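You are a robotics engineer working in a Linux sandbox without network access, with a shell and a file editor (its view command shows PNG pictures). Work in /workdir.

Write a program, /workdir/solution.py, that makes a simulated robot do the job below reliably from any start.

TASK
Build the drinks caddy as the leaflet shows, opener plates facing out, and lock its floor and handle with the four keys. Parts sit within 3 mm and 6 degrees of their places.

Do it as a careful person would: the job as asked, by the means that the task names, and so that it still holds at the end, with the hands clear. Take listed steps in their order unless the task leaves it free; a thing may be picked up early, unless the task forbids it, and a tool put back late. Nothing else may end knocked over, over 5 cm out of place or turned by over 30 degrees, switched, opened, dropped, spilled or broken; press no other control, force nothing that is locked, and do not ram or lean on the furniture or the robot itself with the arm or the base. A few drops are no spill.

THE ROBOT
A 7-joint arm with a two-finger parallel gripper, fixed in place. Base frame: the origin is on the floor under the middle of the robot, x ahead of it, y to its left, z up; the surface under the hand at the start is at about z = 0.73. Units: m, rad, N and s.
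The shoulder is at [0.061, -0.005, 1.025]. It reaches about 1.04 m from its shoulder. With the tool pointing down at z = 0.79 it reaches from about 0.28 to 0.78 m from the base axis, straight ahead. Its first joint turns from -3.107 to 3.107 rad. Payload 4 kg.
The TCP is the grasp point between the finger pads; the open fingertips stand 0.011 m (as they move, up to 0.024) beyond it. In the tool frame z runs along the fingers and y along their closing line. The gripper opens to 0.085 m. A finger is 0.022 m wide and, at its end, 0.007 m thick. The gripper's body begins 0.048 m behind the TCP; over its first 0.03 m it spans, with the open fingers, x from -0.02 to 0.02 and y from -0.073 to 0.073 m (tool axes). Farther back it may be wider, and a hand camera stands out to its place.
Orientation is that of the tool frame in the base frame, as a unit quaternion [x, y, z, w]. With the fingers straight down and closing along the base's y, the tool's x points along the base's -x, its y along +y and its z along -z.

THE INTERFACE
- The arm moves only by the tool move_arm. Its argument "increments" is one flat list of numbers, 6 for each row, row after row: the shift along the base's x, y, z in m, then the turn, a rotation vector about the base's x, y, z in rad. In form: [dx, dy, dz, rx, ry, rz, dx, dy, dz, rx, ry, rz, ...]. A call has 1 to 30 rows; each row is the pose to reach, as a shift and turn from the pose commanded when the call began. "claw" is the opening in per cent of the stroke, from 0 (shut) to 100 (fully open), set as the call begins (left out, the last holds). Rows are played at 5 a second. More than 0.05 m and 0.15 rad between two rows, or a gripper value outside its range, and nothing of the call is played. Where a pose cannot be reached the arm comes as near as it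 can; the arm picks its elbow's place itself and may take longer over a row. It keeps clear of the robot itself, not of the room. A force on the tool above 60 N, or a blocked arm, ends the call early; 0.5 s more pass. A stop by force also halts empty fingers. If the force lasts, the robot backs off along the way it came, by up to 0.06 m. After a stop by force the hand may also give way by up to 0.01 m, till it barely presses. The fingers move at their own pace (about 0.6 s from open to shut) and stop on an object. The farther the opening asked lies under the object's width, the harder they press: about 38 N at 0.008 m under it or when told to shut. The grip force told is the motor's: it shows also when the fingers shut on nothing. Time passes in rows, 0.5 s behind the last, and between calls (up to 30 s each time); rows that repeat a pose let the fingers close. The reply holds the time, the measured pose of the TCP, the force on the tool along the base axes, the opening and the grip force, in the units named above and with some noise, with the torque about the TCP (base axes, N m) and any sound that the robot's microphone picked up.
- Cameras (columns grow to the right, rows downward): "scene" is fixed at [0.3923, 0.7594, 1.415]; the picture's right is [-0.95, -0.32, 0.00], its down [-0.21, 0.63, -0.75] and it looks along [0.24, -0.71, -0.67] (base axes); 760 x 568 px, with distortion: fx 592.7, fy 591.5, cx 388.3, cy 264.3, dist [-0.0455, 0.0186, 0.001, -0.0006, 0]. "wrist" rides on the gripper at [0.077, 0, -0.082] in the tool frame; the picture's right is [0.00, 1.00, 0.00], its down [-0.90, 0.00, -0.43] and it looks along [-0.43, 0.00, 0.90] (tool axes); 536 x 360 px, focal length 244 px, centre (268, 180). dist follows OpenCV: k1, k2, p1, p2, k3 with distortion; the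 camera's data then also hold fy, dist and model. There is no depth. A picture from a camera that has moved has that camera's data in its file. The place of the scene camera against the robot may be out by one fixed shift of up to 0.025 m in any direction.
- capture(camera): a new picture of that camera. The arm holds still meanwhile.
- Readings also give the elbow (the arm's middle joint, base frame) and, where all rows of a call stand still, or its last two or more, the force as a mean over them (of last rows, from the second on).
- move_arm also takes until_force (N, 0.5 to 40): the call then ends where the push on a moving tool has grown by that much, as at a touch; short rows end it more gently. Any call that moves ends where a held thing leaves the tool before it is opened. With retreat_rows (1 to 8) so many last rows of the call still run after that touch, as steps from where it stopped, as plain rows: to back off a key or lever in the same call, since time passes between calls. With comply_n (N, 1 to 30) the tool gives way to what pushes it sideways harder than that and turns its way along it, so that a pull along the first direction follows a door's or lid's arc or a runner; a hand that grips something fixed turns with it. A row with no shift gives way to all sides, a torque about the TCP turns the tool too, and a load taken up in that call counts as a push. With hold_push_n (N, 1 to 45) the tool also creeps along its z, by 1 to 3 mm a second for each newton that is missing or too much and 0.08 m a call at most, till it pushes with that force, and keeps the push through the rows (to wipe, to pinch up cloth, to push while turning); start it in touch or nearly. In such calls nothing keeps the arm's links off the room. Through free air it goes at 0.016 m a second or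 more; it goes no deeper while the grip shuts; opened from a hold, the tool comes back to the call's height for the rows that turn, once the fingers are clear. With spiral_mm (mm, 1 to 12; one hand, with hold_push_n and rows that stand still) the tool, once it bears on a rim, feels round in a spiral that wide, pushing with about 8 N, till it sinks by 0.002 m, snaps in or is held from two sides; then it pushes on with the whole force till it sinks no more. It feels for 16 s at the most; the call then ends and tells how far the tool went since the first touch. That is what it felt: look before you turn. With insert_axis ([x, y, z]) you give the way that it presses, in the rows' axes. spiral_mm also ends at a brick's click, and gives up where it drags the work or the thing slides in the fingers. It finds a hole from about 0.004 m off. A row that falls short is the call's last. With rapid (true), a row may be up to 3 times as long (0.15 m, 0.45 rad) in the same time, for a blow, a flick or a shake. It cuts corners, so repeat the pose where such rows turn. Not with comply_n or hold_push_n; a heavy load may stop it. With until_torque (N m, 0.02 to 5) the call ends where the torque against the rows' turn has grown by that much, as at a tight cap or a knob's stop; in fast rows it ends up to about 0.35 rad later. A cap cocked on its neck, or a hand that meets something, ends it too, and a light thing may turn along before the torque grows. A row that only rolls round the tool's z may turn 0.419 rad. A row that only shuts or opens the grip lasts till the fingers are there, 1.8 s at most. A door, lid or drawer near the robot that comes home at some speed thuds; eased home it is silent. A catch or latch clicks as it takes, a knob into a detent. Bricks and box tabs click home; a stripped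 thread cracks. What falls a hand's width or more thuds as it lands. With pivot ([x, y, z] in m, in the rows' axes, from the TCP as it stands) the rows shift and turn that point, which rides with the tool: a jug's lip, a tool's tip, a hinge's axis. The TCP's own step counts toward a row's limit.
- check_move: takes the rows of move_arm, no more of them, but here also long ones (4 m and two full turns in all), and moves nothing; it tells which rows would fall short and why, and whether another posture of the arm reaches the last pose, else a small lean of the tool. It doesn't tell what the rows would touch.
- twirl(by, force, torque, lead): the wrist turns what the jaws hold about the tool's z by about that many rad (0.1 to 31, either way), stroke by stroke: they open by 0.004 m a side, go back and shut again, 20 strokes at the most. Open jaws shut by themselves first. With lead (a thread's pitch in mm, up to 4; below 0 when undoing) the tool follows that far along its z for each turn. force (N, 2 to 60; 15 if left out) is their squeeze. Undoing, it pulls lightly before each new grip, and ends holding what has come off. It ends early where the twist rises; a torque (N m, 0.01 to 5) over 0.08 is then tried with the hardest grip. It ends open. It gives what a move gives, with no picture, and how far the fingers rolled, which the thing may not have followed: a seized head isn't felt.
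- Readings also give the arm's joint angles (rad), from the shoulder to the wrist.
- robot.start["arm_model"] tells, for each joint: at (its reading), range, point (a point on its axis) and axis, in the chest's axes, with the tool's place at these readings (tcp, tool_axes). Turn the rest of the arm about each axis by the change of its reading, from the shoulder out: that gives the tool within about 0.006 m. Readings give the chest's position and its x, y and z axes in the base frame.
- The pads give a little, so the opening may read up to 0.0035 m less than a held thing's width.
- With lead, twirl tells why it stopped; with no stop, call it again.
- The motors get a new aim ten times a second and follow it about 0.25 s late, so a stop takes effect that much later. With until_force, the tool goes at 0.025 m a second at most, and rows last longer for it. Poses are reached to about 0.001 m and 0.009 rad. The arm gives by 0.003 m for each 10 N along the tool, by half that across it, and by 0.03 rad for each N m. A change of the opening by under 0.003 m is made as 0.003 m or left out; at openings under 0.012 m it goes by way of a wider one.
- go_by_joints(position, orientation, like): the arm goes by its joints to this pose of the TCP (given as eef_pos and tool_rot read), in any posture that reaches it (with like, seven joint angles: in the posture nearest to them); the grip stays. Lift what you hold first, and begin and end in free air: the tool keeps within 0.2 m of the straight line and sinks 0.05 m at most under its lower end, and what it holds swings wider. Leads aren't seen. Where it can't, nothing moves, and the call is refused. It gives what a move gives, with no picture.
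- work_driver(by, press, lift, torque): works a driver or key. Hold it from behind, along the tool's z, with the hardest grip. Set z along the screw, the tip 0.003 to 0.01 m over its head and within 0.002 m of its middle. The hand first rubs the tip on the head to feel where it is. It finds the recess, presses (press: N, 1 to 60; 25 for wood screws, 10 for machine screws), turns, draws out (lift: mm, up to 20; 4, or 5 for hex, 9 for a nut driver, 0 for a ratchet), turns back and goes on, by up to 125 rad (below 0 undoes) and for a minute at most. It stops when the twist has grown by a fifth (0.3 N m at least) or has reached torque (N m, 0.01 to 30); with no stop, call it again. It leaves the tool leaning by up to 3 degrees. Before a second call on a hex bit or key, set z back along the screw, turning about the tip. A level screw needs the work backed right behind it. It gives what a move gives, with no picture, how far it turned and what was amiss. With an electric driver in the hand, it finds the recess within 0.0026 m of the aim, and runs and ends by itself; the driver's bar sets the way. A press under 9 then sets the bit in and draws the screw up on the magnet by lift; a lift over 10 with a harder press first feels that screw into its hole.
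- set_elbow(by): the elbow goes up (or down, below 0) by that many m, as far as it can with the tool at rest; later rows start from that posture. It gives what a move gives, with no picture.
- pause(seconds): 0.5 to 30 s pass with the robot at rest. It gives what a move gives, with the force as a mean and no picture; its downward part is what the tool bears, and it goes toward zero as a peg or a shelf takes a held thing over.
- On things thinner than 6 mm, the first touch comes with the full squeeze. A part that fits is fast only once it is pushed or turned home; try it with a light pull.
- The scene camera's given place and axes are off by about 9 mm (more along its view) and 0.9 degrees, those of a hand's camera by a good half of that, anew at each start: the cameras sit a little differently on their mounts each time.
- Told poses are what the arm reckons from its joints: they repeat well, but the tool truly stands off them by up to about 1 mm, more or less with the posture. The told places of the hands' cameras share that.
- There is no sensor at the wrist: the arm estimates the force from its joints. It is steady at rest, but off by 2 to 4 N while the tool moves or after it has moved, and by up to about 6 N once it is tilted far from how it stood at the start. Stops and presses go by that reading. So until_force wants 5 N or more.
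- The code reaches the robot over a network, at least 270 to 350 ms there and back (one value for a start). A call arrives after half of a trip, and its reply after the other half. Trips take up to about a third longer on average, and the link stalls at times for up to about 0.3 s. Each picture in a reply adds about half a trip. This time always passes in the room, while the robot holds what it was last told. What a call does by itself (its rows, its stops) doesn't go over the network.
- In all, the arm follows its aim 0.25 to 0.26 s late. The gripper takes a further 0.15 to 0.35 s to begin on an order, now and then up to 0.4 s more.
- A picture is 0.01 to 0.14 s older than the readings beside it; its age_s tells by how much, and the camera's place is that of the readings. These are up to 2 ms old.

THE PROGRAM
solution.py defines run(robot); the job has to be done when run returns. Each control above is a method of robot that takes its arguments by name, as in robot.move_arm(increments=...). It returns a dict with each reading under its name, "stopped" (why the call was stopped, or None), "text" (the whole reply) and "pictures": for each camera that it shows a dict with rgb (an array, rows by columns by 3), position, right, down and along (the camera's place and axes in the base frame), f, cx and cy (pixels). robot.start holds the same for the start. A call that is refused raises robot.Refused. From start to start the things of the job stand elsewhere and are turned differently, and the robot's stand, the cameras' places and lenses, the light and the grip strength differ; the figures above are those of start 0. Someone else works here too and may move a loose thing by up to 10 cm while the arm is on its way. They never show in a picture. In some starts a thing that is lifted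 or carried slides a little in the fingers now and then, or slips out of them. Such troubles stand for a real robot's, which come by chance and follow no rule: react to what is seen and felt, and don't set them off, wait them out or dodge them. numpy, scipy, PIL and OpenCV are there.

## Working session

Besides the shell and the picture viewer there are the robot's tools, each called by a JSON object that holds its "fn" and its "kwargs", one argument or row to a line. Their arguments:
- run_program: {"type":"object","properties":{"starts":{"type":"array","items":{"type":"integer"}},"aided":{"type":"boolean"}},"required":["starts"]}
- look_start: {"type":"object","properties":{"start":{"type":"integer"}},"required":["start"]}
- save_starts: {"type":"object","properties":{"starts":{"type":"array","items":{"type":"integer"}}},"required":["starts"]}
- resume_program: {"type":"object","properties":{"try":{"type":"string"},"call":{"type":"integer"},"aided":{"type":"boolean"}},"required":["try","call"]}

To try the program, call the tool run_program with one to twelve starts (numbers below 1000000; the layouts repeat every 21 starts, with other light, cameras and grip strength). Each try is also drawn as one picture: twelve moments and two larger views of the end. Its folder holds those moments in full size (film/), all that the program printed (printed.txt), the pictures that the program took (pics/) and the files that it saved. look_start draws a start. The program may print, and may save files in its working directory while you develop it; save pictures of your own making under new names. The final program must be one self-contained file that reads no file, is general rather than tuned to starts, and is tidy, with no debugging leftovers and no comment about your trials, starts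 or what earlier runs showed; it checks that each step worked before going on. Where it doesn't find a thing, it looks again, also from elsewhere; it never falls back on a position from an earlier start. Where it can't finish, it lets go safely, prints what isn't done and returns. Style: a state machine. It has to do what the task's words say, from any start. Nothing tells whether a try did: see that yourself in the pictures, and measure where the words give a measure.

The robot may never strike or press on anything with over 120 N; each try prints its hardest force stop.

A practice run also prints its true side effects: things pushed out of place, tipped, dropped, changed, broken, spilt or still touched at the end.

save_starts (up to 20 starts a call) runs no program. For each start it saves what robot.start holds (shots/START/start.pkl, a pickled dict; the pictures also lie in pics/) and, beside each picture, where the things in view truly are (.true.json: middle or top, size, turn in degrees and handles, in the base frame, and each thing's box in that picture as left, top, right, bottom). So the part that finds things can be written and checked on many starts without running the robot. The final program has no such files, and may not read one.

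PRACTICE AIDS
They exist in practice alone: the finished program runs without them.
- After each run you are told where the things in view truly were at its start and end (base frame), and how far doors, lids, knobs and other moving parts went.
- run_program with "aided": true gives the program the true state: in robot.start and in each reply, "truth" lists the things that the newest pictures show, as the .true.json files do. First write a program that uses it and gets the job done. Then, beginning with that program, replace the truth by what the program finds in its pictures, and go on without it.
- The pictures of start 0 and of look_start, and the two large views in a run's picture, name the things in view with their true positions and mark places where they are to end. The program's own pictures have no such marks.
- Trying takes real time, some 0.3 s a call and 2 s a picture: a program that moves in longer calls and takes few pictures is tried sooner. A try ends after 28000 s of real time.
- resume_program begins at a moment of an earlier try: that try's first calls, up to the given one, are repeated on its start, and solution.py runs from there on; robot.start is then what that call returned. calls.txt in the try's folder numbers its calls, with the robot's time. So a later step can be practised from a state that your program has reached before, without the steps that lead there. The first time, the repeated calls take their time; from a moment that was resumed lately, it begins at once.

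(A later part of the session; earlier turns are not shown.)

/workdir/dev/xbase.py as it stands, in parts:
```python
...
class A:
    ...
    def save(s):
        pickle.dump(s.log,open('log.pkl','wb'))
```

View /workdir/pics/a.png

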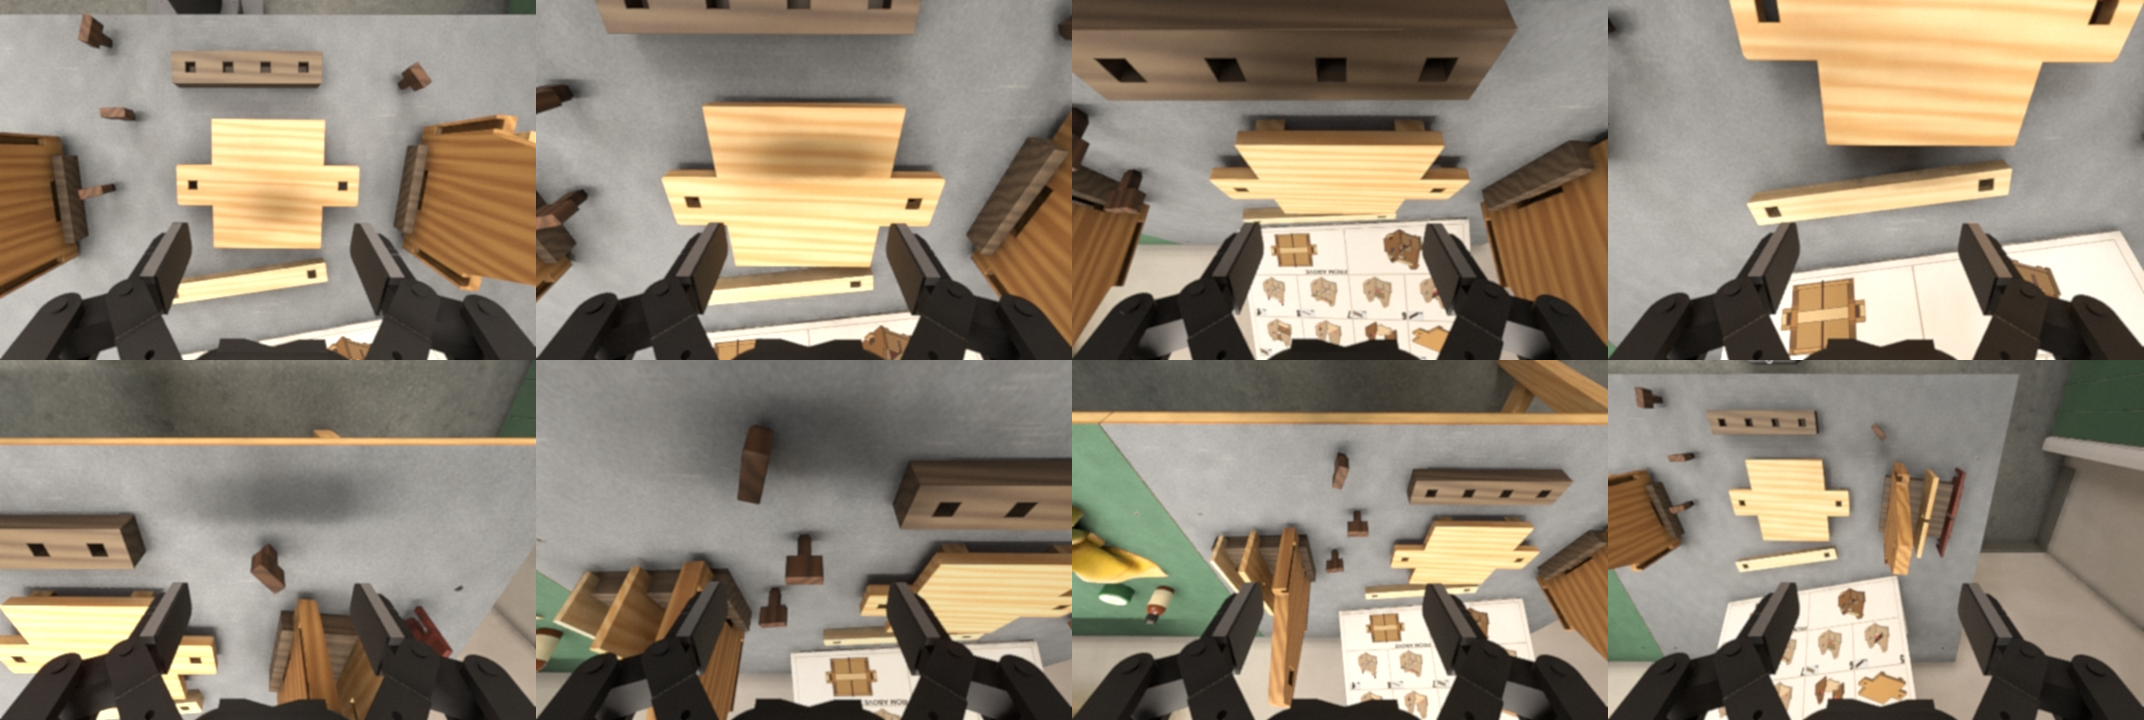

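```bash
cd /workdir; python3 -c "
import pickle,numpy as np
from PIL import Image
from scipy.spatial.transform import Rotation as Rot
np.set_printoptions(precision=4,suppress=True,linewidth=200)
M=Image.new('RGB',(536*4,360*3))
for s in range(20):
    d=pickle.load(open(f'shots/{s}/start.pkl','rb')); w=d['pictures']['wrist']; am=d['arm_model']
    R=np.array(am['tool_axes']).T; 
    print(s,R.T@(w['position']-np.array(d['eef_pos'])),R.T@w['right'],R.T@w['along'],w['f'],w['cx'],w['cy'],d['chest position'],d['pictures']['scene']['f'])
    if s<12: M.paste(Image.fromarray(w['rgb']),(536*(s%4),360*(s//4)))
M.save('pics/a.png')
"; ls -la --time-style=full-iso runs/004_start4 | head -12
```

```text
0 [ 0.0767 -0.0001 -0.0804] [-0.0004  1.      0.0014] [-0.4302 -0.0014  0.9027] 244.1 268.0 180.0 [-0.0, -0.0, 1.0247] 592.7
1 [ 0.0773  0.0001 -0.0806] [0.0002 1.     0.0008] [-0.4306 -0.0006  0.9026] 244.1 268.0 180.0 [-0.0, 0.0001, 1.025] 770.6
2 [ 0.0772  0.0003 -0.0803] [ 0.0008  1.     -0.0005] [-0.4305  0.0008  0.9026] 244.1 268.0 180.0 [0.0001, 0.0001, 1.0249] 770.6
3 [ 0.0766 -0.0004 -0.0801] [-0.0016  1.     -0.0007] [-0.4314 -0.0001  0.9022] 244.1 268.0 180.0 [0.0, 0.0001, 1.025] 770.6
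4 [ 0.0766 -0.0001 -0.0792] [-0.0016  1.     -0.0003] [-0.4313 -0.0004  0.9022] 244.1 268.0 180.0 [0.0002, 0.0, 1.0248] 667.8
5 [ 0.0768  0.0004 -0.0803] [ 0.0015  1.     -0.001 ] [-0.4292  0.0015  0.9032] 244.1 268.0 180.0 [0.0, -0.0001, 1.0249] 701.0
6 [ 0.0771  0.     -0.0807] [0.0005 1.     0.0004] [-0.4308 -0.      0.9025] 244.1 268.0 180.0 [0.0003, -0.0002, 1.0248] 770.6
7 [ 0.0768 -0.0004 -0.0804] [ 0.0013  1.     -0.001 ] [-0.4309  0.0015  0.9024] 244.1 268.0 180.0 [-0.0001, 0.0, 1.0247] 770.6
8 [ 0.0771 -0.0004 -0.0803] [0.0003 1.     0.0011] [-0.4305 -0.0008  0.9026] 244.1 268.0 180.0 [0.0001, -0.0001, 1.0249] 528.3
9 [ 0.0769 -0.0004 -0.0803] [0.0011 1.     0.0007] [-0.4327 -0.0002  0.9016] 244.1 268.0 180.0 [0.0001, 0.0001, 1.0249] 770.6
10 [ 0.0768 -0.0001 -0.0798] [0.001  1.     0.0014] [-0.4312 -0.0008  0.9023] 244.1 268.0 180.0 [0.0001, 0.0001, 1.0248] 552.4
11 [ 0.0771 -0.0002 -0.0801] [ 0.0001  1.     -0.0016] [-0.4298  0.0015  0.9029] 244.1 268.0 180.0 [-0.0, 0.0002, 1.0248] 624.7
12 [ 0.077  -0.0001 -0.0799] [0.0016 1.     0.0009] [-0.4299 -0.0001  0.9029] 244.1 268.0 180.0 [-0.0001, 0.0001, 1.0249] 700.5
13 [ 0.0766 -0.0001 -0.0808] [0.0002 1.     0.0013] [-0.4304 -0.0011  0.9027] 244.1 268.0 180.0 [-0.0001, 0.0, 1.0248] 674.5
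14 [ 0.0768  0.0002 -0.0806] [-0.0001  1.      0.0002] [-0.4301 -0.0002  0.9028] 244.1 268.0 180.0 [-0.0001, 0.0001, 1.0249] 623.5
15 [ 0.0764  0.0004 -0.0802] [ 0.0002  1.     -0.0005] [-0.4309  0.0005  0.9024] 244.1 268.0 180.0 [-0.0001, 0.0001, 1.0249] 644.6
16 [ 0.0769 -0.0003 -0.0803] [-0.0008  1.      0.0001] [-0.4305 -0.0005  0.9025] 244.1 268.0 180.0 [-0.0, -0.0001, 1.0248] 621.0
17 [ 0.0768 -0.0002 -0.0803] [0.0023 1.     0.0003] [-0.4303  0.0007  0.9027] 244.1 268.0 180.0 [0.0001, -0.0001, 1.0249] 770.6
18 [ 0.0772  0.0002 -0.0804] [-0.0006  1.      0.0007] [-0.4295 -0.0009  0.9031] 244.1 268.0 180.0 [0.0001, 0.0001, 1.0248] 647.7
19 [ 0.0769  0.0003 -0.0806] [-0.0005  1.     -0.0004] [-0.4298  0.0002  0.9028] 244.1 268.0 180.0 [-0.0001, 0.0, 1.0248] 770.6
total 10552
drwxr-xr-x 4 agent agent    4096 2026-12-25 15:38:00.690308861 +0000 .
drwxr-xr-x 5 agent agent    4096 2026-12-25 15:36:06.718304054 +0000 ..
-rw-r--r-- 1 agent agent    1209 1970-01-01 00:00:00.000000000 +0000 calls.txt
drwxr-xr-x 2 agent agent    4096 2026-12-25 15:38:00.674308861 +0000 film
-rw-r--r-- 1 agent agent 1464332 1970-01-01 00:00:00.000000000 +0000 film.png
-rw-r--r-- 1 agent agent 9302148 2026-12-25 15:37:49.302308381 +0000 log.pkl
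drwxr-xr-x 2 agent agent    4096 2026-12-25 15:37:49.288210854 +0000 pics
-rw-r--r-- 1 agent agent    4171 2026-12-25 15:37:48.344488889 +0000 printed.txt
-rw-r--r-- 1 agent agent    3003 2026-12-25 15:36:06.729468109 +0000 solution.py
```

View /workdir/pics/a.png

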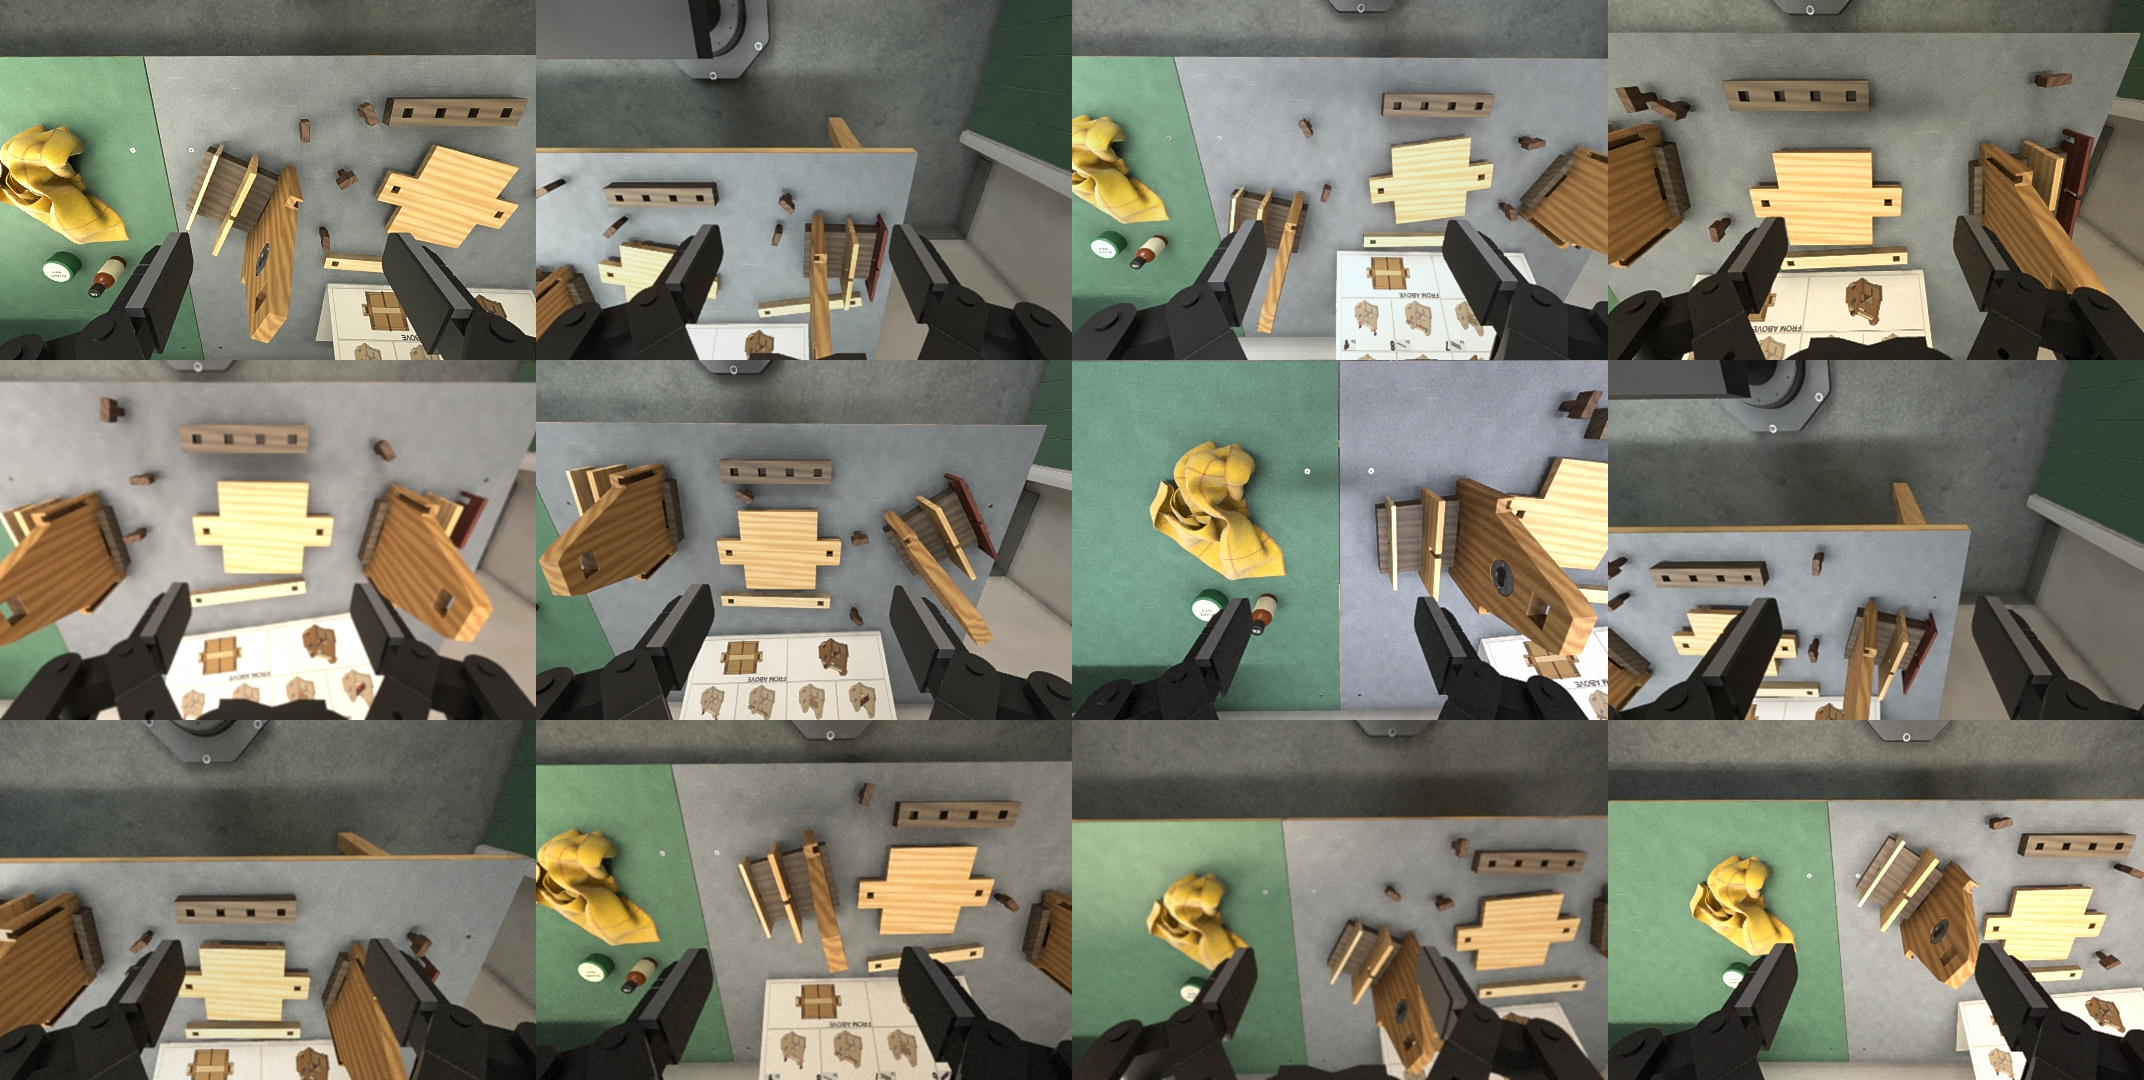

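```bash
cd /workdir; cat > dev/xbase.py <<'E'
import numpy as np, pickle
from scipy.spatial.transform import Rotation as Rot
CAMP=np.array([0.077,0,-0.082])
CAMR=np.array([[0,1,0],[-0.9026,0,-0.4305],[-0.4305,0,0.9026]]).T
def unit(v): v=np.array(v,float); return v/np.linalg.norm(v)
def rv(v): return Rot.from_rotvec(v).as_matrix()
def tool(az,tilt=0):
    """camera at azimuth az (deg); tilt>0 swings the fingertips toward the camera side"""
    return rv([0,0,np.radians(az)])@rv([0,-np.radians(tilt),0])@np.diag([1.,-1,-1])
class A:
    def __init__(s,robot):
        s.r=robot; s.last=robot.start; s.log=[]; s.truth=robot.start.get('truth'); s.sync()
    def sync(s):
        s.p=np.array(s.last['eef_pos']); s.R=Rot.from_quat(s.last['tool_rot']).as_matrix()
    def rows(s,poses,**kw):
        for k in range(0,len(poses),30):
            part=poses[k:k+30]
            rows=[np.r_[p-s.p,Rot.from_matrix(R@s.R.T).as_rotvec()] for p,R in part]
            s.last=s.r.move_arm(increments=[float(x) for x in np.ravel(rows)],**kw)
            s.p,s.R=part[-1]
            if s.last['stopped'] or np.linalg.norm(s.p-s.last['eef_pos'])>0.004:
                print('STOP',s.p,s.last['text']); s.sync(); break
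        return s.last
    def go(s,p,R=None,step=0.045,rs=0.14,hold=0,**kw):
        p=np.array(p,float); R=s.R if R is None else R
        d=p-s.p; w=Rot.from_matrix(R@s.R.T).as_rotvec()
        n=max(1,int(np.ceil(max(np.linalg.norm(d)/step,np.linalg.norm(w)/rs))))
        return s.rows([(s.p+d*(i+1)/n,rv(w*(i+1)/n)@s.R) for i in range(n)]+[(p,R)]*hold,**kw)
    def joints(s,p,R):
        q1=np.arctan2(p[1],p[0]-0.06); az=np.arctan2(R[1,0],R[0,0])
        like=[q1,0.6,0,1.3,0,1.1,(az-q1+np.pi)%(2*np.pi)-np.pi]
        s.last=s.r.go_by_joints(position=[float(x) for x in p],orientation=[float(x) for x in Rot.from_matrix(R).as_quat()],like=[float(x) for x in like])
        print('joints',s.last['text']); s.sync()
    def cap(s,cam='wrist'):
        r=s.r.capture(camera=cam); d=dict(s.last); d.update(r); s.log.append(d); s.truth=r.get('truth'); return r
    def save(s):
        pickle.dump(s.log,open('log.pkl','wb'))
    def view(s,target,az,tilt,dist,safe=1.0):
        R=tool(az,tilt); al=R@CAMR[:,2]
        p=np.array(target)-al*dist-R@CAMP
        if safe and (p[2]<safe or s.p[2]<safe):
            s.go([s.p[0],s.p[1],max(s.p[2],safe)]); s.go([p[0],p[1],max(p[2],safe)],R)
        r=s.go(p,R,hold=1); print(len(s.log),r['time_s'],np.round(p,4),r['eef_pos'],r['elbow'],r['joint angles']); s.cap()
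E
cat dev/xbase.py > solution.py; cat >> solution.py <<'E'
def run(robot):
    a=A(robot)
    a.go(a.p+[0,0,0.04])
    a.joints([0.52,0.14,1.05],tool(0,20))
    a.cap('scene')
    F=np.array([0.572,0.143,0.754])
    a.view(F,0,25.5,0.42,0)
    a.view(F,0,25.5,0.19,0)
    a.view(F+[0,0.09,0],0,25.5,0.15,0)
    a.view(F+[0,-0.09,0],0,25.5,0.15,0)
    a.view([0.693,0.16,0.748],0,25.5,0.19,0)
    a.view([0.69,0.25,0.748],0,25.5,0.15,0)
    a.view(F,0,0,0.2,0)
    a.view(F,60,0,0.22,0)
    a.view(F,-60,0,0.22,0)
    a.view([0.564,0.386,0.86],-81,-25,0.25)
    a.view([0.564,0.386,0.92],-81,-35,0.18,0)
    a.view([0.564,0.386,0.80],-81,-25,0.2,0)
    a.view([0.555,0.437,0.80],9,25.5,0.3)
    a.view([0.546,0.492,0.765],99,-15,0.17)
    a.view([0.554,0.441,0.80],99,-15,0.2,0)
    a.view([0.564,0.386,0.88],99,-15,0.3,0)
    a.view([0.4,0.427,0.75],99,-15,0.14)
    a.view([0.4,0.427,0.75],9,-10,0.14,0)
    a.view([0.528,-0.149,0.80],-7,25.5,0.3)
    a.view([0.521,-0.204,0.765],-97,-25,0.17)
    a.view([0.528,-0.153,0.80],-97,-25,0.2,0)
    a.view([0.535,-0.097,0.88],-97,-25,0.3,0)
    a.cap('scene')
    a.go([a.p[0],a.p[1],1.05])
    # lift the left end and stand it on the table
    a.go([0.564,0.386,1.0],tool(9,0),claw=50)
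    a.go([0.564,0.386,0.945],hold=1); a.cap()
    r=a.go(a.p,hold=3,claw=0); print(r['text']); a.cap()
    r=a.go(a.p+[0,0,0.03],step=0.01,hold=2); print(r['text']); a.cap(); a.cap('scene')
    r=a.go([0.572,0.143+0.135,a.p[2]],tool(0,0),step=0.02,hold=2); print(r['text']); a.cap()
    r=a.go([0.572,0.143+0.135,0.945],step=0.01); print(r['text'])
    r=a.go([0.572,0.143+0.135,0.925],until_force=6); print(r['text']); a.cap()
    r=robot.pause(seconds=1); print(r['text'])
    r=a.go(a.p,hold=3,claw=60); print(r['text']); a.cap()
    a.go([a.p[0],a.p[1],1.0],claw=100)
    a.view([0.572,0.27,0.76],-90,-20,0.17)
    a.view([0.572,0.27,0.80],-90,-30,0.25,0)
    a.view([0.572,0.27,0.92],-90,-45,0.16,0)
    a.view([0.64,0.27,0.82],0,25.5,0.25)
    a.view([0.5,0.27,0.82],0,25.5,0.25)
    a.save()
E
```

```text
(no output)
```

{"fn": "run_program", "kwargs": {
  "starts": [3],
  "aided": true
}}

```text
start 3: the program ran to its end; ended at 136 s after 94 calls; force stops 0; side effects: none; picture: runs/005_start3/film.png
truly, at the start (base frame, m): caddy floor middle [0.572, 0.143, 0.742], turned -90.0 degrees; caddy end middle [0.564, 0.386, 0.844], turned 99.0 degrees; caddy side middle [0.554, 0.441, 0.774], turned -81.0 degrees; cross divider middle [0.546, 0.492, 0.762], turned -81.0 degrees; caddy end middle [0.535, -0.097, 0.844], turned -97.0 degrees; caddy side middle [0.528, -0.153, 0.774], turned -97.0 degrees; short divider middle [0.521, -0.204, 0.762], turned -97.0 degrees; caddy handle middle [0.693, 0.16, 0.739], turned -87.0 degrees; tusk key middle [0.433, -0.036, 0.751], turned 148.0 degrees; tusk key middle [0.4, 0.427, 0.751], turned 9.0 degrees; tusk key middle [0.42, -0.076, 0.751], turned 96.0 degrees; tusk key middle [0.616, -0.029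, 0.751], turned 84.0 degrees; key block middle [0.418, 0.12, 0.742], turned -90.0 degrees; end rack middle [0.555, 0.437, 0.743], turned -81.0 degrees; caddy leaflet middle [0.828, 0.096, 0.863], turned -89.0 degrees; board rack middle [0.528, -0.149, 0.743], turned -97.0 degrees
truly, at the end (base frame, m): caddy floor middle [0.572, 0.143, 0.742], turned -90.0 degrees; caddy end middle [0.572, 0.278, 0.836], turned 90.0 degrees; caddy side middle [0.554, 0.441, 0.774], turned -81.0 degrees; cross divider middle [0.546, 0.492, 0.762], turned -81.0 degrees; caddy end middle [0.535, -0.097, 0.844], turned -97.0 degrees; caddy side middle [0.528, -0.153, 0.774], turned -97.0 degrees; short divider middle [0.521, -0.204, 0.762], turned -97.0 degrees; caddy handle middle [0.693, 0.16, 0.739], turned -87.0 degrees; tusk key middle [0.433, -0.036, 0.751], turned 148.0 degrees; tusk key middle [0.4, 0.427, 0.751], turned 9.0 degrees; tusk key middle [0.42, -0.076, 0.751], turned 96.0 degrees; tusk key middle [0.616, -0.029, 0.751], turned 84.0 degrees; key block middle [0.418, 0.12, 0.742], turned -90.0 degrees; end rack middle [0.555, 0.437, 0.743], turned -81.0 degrees; caddy leaflet middle [0.828, 0.096, 0.863], turned -89.0 degrees
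 [0.3232, 0.1102, 1.334]
joints allow a turn about the tool's z of: [2.967, -4.014]
chest position: [0.0, 0.0001, 1.025]
chest axes: [[1.0, 0.0, 0.0], [0.0, 1.0, 0.0], [0.0, 0.0, 1.0]]
stopped in row 1: the force on the tool changed by as much as was asked; the commanded pose now lies on the row's line, as far along as the tool got
time_s: 107.9
eef_pos: [0.5725, 0.2783, 0.9371]
tool_rot: [1.0, -0.001, -0.001, 0.002]
contact_force: [0.6, -0.2, -2.5]
ft_torque: [-0.14, 0.12, 0.14]
gripper_width: 0.0178
gripper_force: 31.6
joint angles: [0.414, 0.747, -0.171, 1.119, 0.124, 1.288, -0.576]
elbow: [0.3232, 0.1102, 1.334]
joints allow a turn about the tool's z of: [2.967, -4.014]
chest position: [0.0, 0.0001, 1.025]
chest axes: [[1.0, 0.0, 0.0], [0.0, 1.0, 0.0], [0.0, 0.0, 1.0]]
stopped in row 1: the force on the tool changed by as much as was asked; the commanded pose now lies on the row's line, as far along as the tool got
time_s: 110.2
eef_pos: [0.5726, 0.2784, 0.9371]
tool_rot: [1.0, -0.001, -0.001, 0.002]
contact_force: [0.8, -0.1, -3.1]
mean force: [0.78, -0.08, -2.97]
ft_torque: [-0.14, 0.12, 0.13]
gripper_width: 0.0178
gripper_force: 31.5
joint angles: [0.414, 0.747, -0.171, 1.119, 0.124, 1.288, -0.576]
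elbow: [0.3232, 0.1102, 1.334]
chest position: [0.0, 0.0001, 1.025]
chest axes: [[1.0, 0.0, 0.0], [0.0, 1.0, 0.0], [0.0, 0.0, 1.0]]
time_s: 112.5
eef_pos: [0.5721, 0.2778, 0.9366]
tool_rot: [1.0, -0.001, 0.0, 0.002]
contact_force: [0.5, -1.0, -0.7]
mean force: [0.59, -0.65, -1.16]
ft_torque: [-0.04, 0.06, 0.15]
gripper_width: 0.0511
gripper_force: 0.0
joint angles: [0.414, 0.745, -0.171, 1.124, 0.124, 1.285, -0.576]
elbow: [0.3229, 0.1091, 1.335]
joints allow a turn about the tool's z of: [2.967, -4.014]
chest position: [0.0, 0.0001, 1.025]
chest axes: [[1.0, 0.0, 0.0], [0.0, 1.0, 0.0], [0.0, 0.0, 1.0]]
31 120.9 [0.572  0.2492 0.8284] [0.5718, 0.249, 0.8277] [0.3441, 0.075, 1.326] [0.274, 0.773, 0.005, 1.517, -0.473, 0.81, -1.517]
32 123.0 [0.572  0.1717 0.9091] [0.5718, 0.1711, 0.9086] [0.3158, -0.0141, 1.3591] [-0.033, 0.656, -0.106, 1.536, -0.552, 0.995, -1.3]
33 124.9 [0.572  0.2316 0.9699] [0.5722, 0.2315, 0.9698] [0.3111, -0.0339, 1.361] [-0.113, 0.649, -0.229, 1.517, -0.75, 1.063, -1.234]
34 131.3 [0.6058 0.27   0.9628] [0.6058, 0.2697, 0.9619] [0.248, 0.104, 1.387] [0.532, 0.536, -0.068, 1.518, 0.408, 0.747, -0.833]
35 135.6 [0.4658 0.27   0.9628] [0.4656, 0.2692, 0.962] [0.1579, 0.0821, 1.4261] [0.737, 0.311, -0.049, 1.887, 0.525, 0.684, -1.143]
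```

```bash
cd /workdir; cat > dev/mont.py <<'E'
import sys,pickle,glob
from PIL import Image,ImageDraw
run=glob.glob('runs/'+sys.argv[1]+'*')[0]; idx=eval(sys.argv[2]); sc=float(sys.argv[3]) if len(sys.argv)>3 else 1; nc=int(sys.argv[4]) if len(sys.argv)>4 else 4
L=pickle.load(open(run+'/log.pkl','rb')); idx=list(idx)
w,h=int(536*sc),int(360*sc)
M=Image.new('RGB',(w*nc,h*((len(idx)+nc-1)//nc)))
for i,k in enumerate(idx):
    im=Image.fromarray(list(L[k]['pictures'].values())[0]['rgb']).resize((w,h),Image.LANCZOS); ImageDraw.Draw(im).text((3,3),str(k),fill=(255,0,255))
    M.paste(im,(w*(i%nc),h*(i//nc)))
M.save('pics/a.png')
E
python3 dev/mont.py 005 "range(1,17)"; grep -E "^[0-9]+ [0-9]" runs/005_start3/printed.txt | cut -c1-160 | head -24; grep -c STOP runs/005_start3/printed.txt
```

```text
1 12.1 [0.5378 0.143  1.0668] [0.538, 0.1434, 1.0671] [0.1379, 0.005, 1.438] [0.136, 0.192, -0.305, 1.684, 0.304, 0.887, -0.567]
2 14.8 [0.5378 0.143  0.8368] [0.538, 0.1429, 0.8367] [0.2551, 0.088, 1.3871] [0.449, 0.532, 0.082, 2.077, 0.78, 0.171, -1.133]
3 16.9 [0.5378 0.233  0.7968] [0.5382, 0.233, 0.7964] [0.2631, 0.1741, 1.3501] [0.728, 0.684, 0.199, 1.962, 0.723, 0.178, -1.286]
4 19.2 [0.5378 0.053  0.7968] [0.5378, 0.0526, 0.7971] [0.289, 0.0861, 1.367] [0.382, 0.616, 0.321, 2.189, 0.963, -0.143, -1.14]
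5 21.6 [0.6588 0.16   0.8308] [0.6593, 0.1603, 0.8302] [0.341, 0.044, 1.3351] [0.175, 0.745, -0.244, 1.658, 0.773, 0.435, -0.977]
6 23.7 [0.6558 0.25   0.7908] [0.656, 0.2496, 0.7902] [0.356, 0.117, 1.3001] [0.393, 0.859, -0.166, 1.553, 0.805, 0.457, -1.155]
7 26.0 [0.5811 0.143  0.8525] [0.5816, 0.1431, 0.8531] [0.3588, -0.0159, 1.32] [-0.033, 0.799, -0.536, 1.426, 0.436, 1.031, -0.59]
8 29.1 [0.5809 0.1583 0.8706] [0.5816, 0.1578, 0.8703] [0.374, -0.044, 1.302] [-0.115, 0.862, -0.791, 1.379, 0.63, 1.161, 0.298]
9 33.6 [0.5809 0.1277 0.8706] [0.5813, 0.1273, 0.8704] [0.336, 0.0111, 1.3419] [0.061, 0.721, -0.304, 1.429, 0.229, 1.021, -1.459]
10 38.6 [0.5778 0.2986 0.9772] [0.5779, 0.2984, 0.9773] [0.3329, 0.025, 1.344] [0.11, 0.716, -0.384, 1.183, -0.185, 1.18, -1.742]
11 40.5 [0.5713 0.34   0.9856] [0.5713, 0.34, 0.9851] [0.343, 0.0071, 1.336] [0.045, 0.745, -0.494, 1.229, -0.297, 1.087, -1.688]
12 42.6 [0.5718 0.3367 0.8854] [0.5719, 0.3368, 0.8852] [0.3641, 0.049, 1.312] [0.178, 0.826, -0.37, 1.29, -0.188, 0.953, -1.73]
13 49.1 [0.5212 0.4316 0.9928] [0.5213, 0.4316, 0.9923] [0.2518, 0.1451, 1.3699] [0.672, 0.614, -0.386, 1.323, 0.642, 1.002, -1.086]
14 56.1 [0.5437 0.5066 0.835 ] [0.5373, 0.489, 0.9482] [0.3271, 0.2942, 1.1649] [0.85, 1.241, -0.576, 0.063, 0.723, 1.901, 0.565]
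15 57.6 [0.5486 0.4749 0.8928] [0.5392, 0.4853, 0.9369] [0.3279, 0.2979, 1.1529] [0.853, 1.269, -0.569, 0.031, 0.726, 1.915, 0.637]
16 59.4 [0.5485 0.484  1.0489] [0.5388, 0.4835, 0.9418] [0.3301, 0.2921, 1.164] [0.841, 1.243, -0.574, 0.084, 0.721, 1.897, 0.634]
17 65.4 [0.4007 0.4224 0.7972] [0.4005, 0.4228, 0.7961] [0.34, 0.2281, 1.241] [0.702, 1.042, -0.634, 1.211, 0.712, 1.326, 0.312]
18 69.3 [0.3913 0.4256 0.7966] [0.3917, 0.4257, 0.7966] [0.337, 0.1949, 1.275] [0.632, 0.941, -0.421, 1.306, 0.25, 1.084, -0.888]
19 77.7 [ 0.4941 -0.1448  0.9928] [0.4944, -0.1446, 0.9928] [0.1131, -0.0353, 1.4409] [-0.501, 0.154, -0.115, 1.986, -0.169, 0.578, 0.393]
20 84.4 [ 0.5177 -0.2305  0.8314] [0.518, -0.2309, 0.8307] [0.318, -0.19, 1.2981] [-0.618, 0.862, 0.131, 1.354, -0.489, 1.236, -0.74]
21 86.3 [ 0.5219 -0.2025  0.8854] [0.5218, -0.2025, 0.8855] [0.3009, -0.16, 1.33] [-0.567, 0.756, 0.136, 1.372, -0.48, 1.299, -0.815]
22 88.6 [ 0.5195 -0.2231  1.0291] [0.5196, -0.2241, 1.0295] [0.27, -0.149, 1.3579] [-0.597, 0.656, 0.161, 1.073, -0.454, 1.677, -0.942]
31 120.9 [0.572  0.2492 0.8284] [0.5718, 0.249, 0.8277] [0.3441, 0.075, 1.326] [0.274, 0.773, 0.005, 1.517, -0.473, 0.81, -1.517]
32 123.0 [0.572  0.1717 0.9091] [0.5718, 0.1711, 0.9086] [0.3158, -0.0141, 1.3591] [-0.033, 0.656, -0.106, 1.536, -0.552, 0.995, -1.3]
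6
```

View /workdir/pics/a.png

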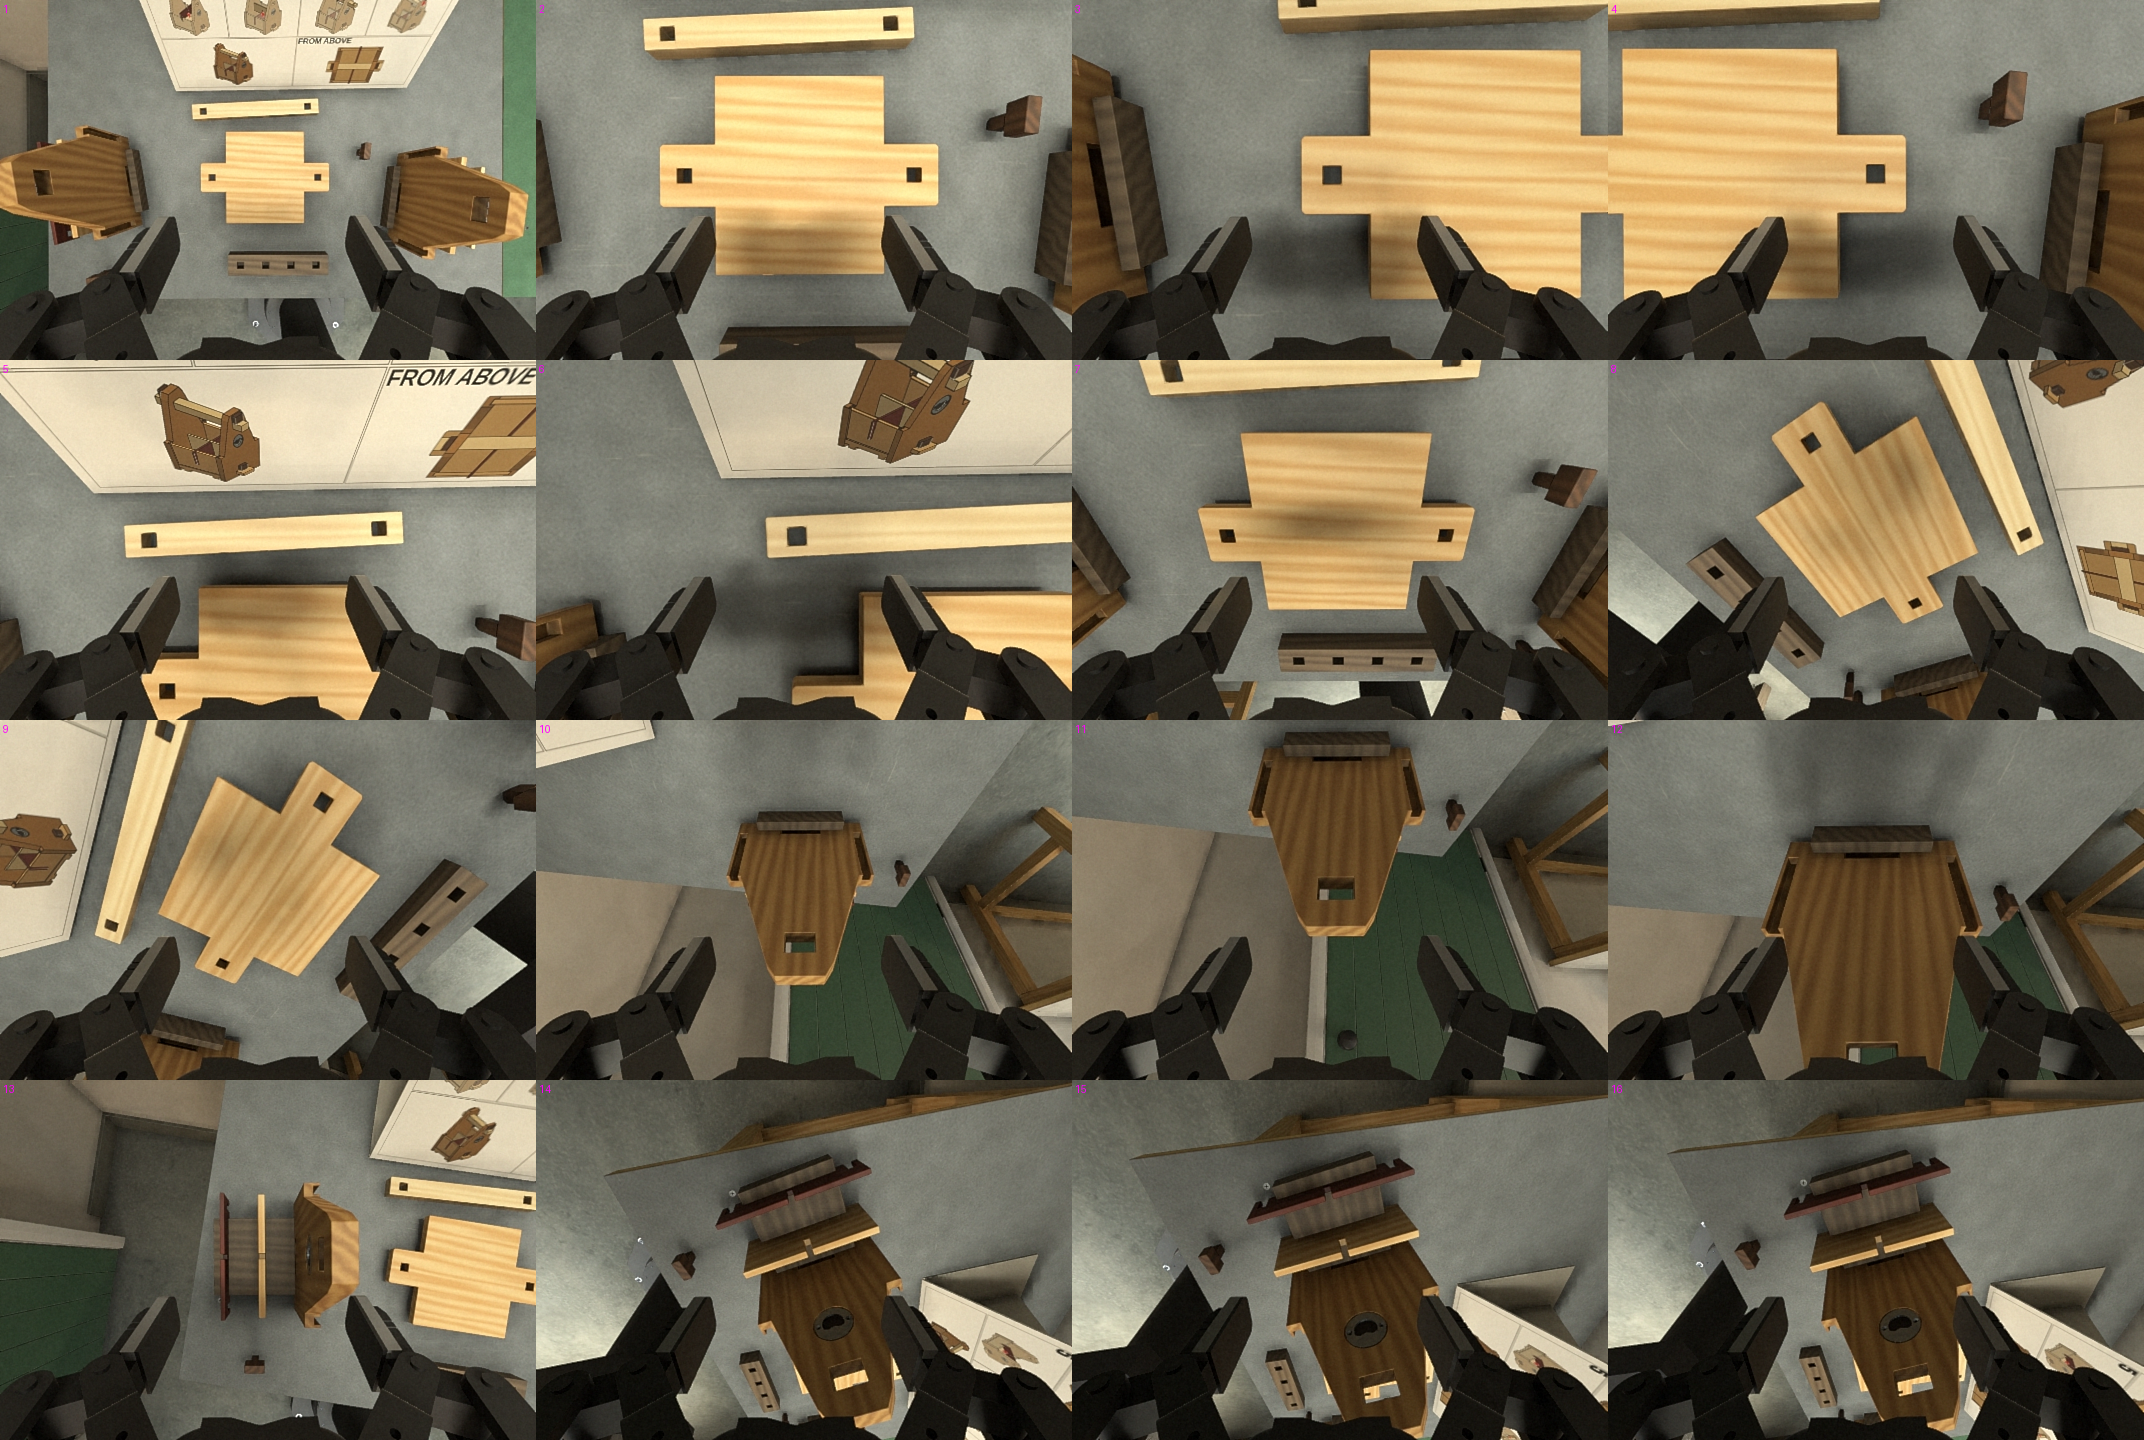

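```bash
cd /workdir; python3 dev/mont.py 005 "list(range(17,23))+[25,26,28,29,30,31,32,33,34,35]"
```

```text
(no output)
```

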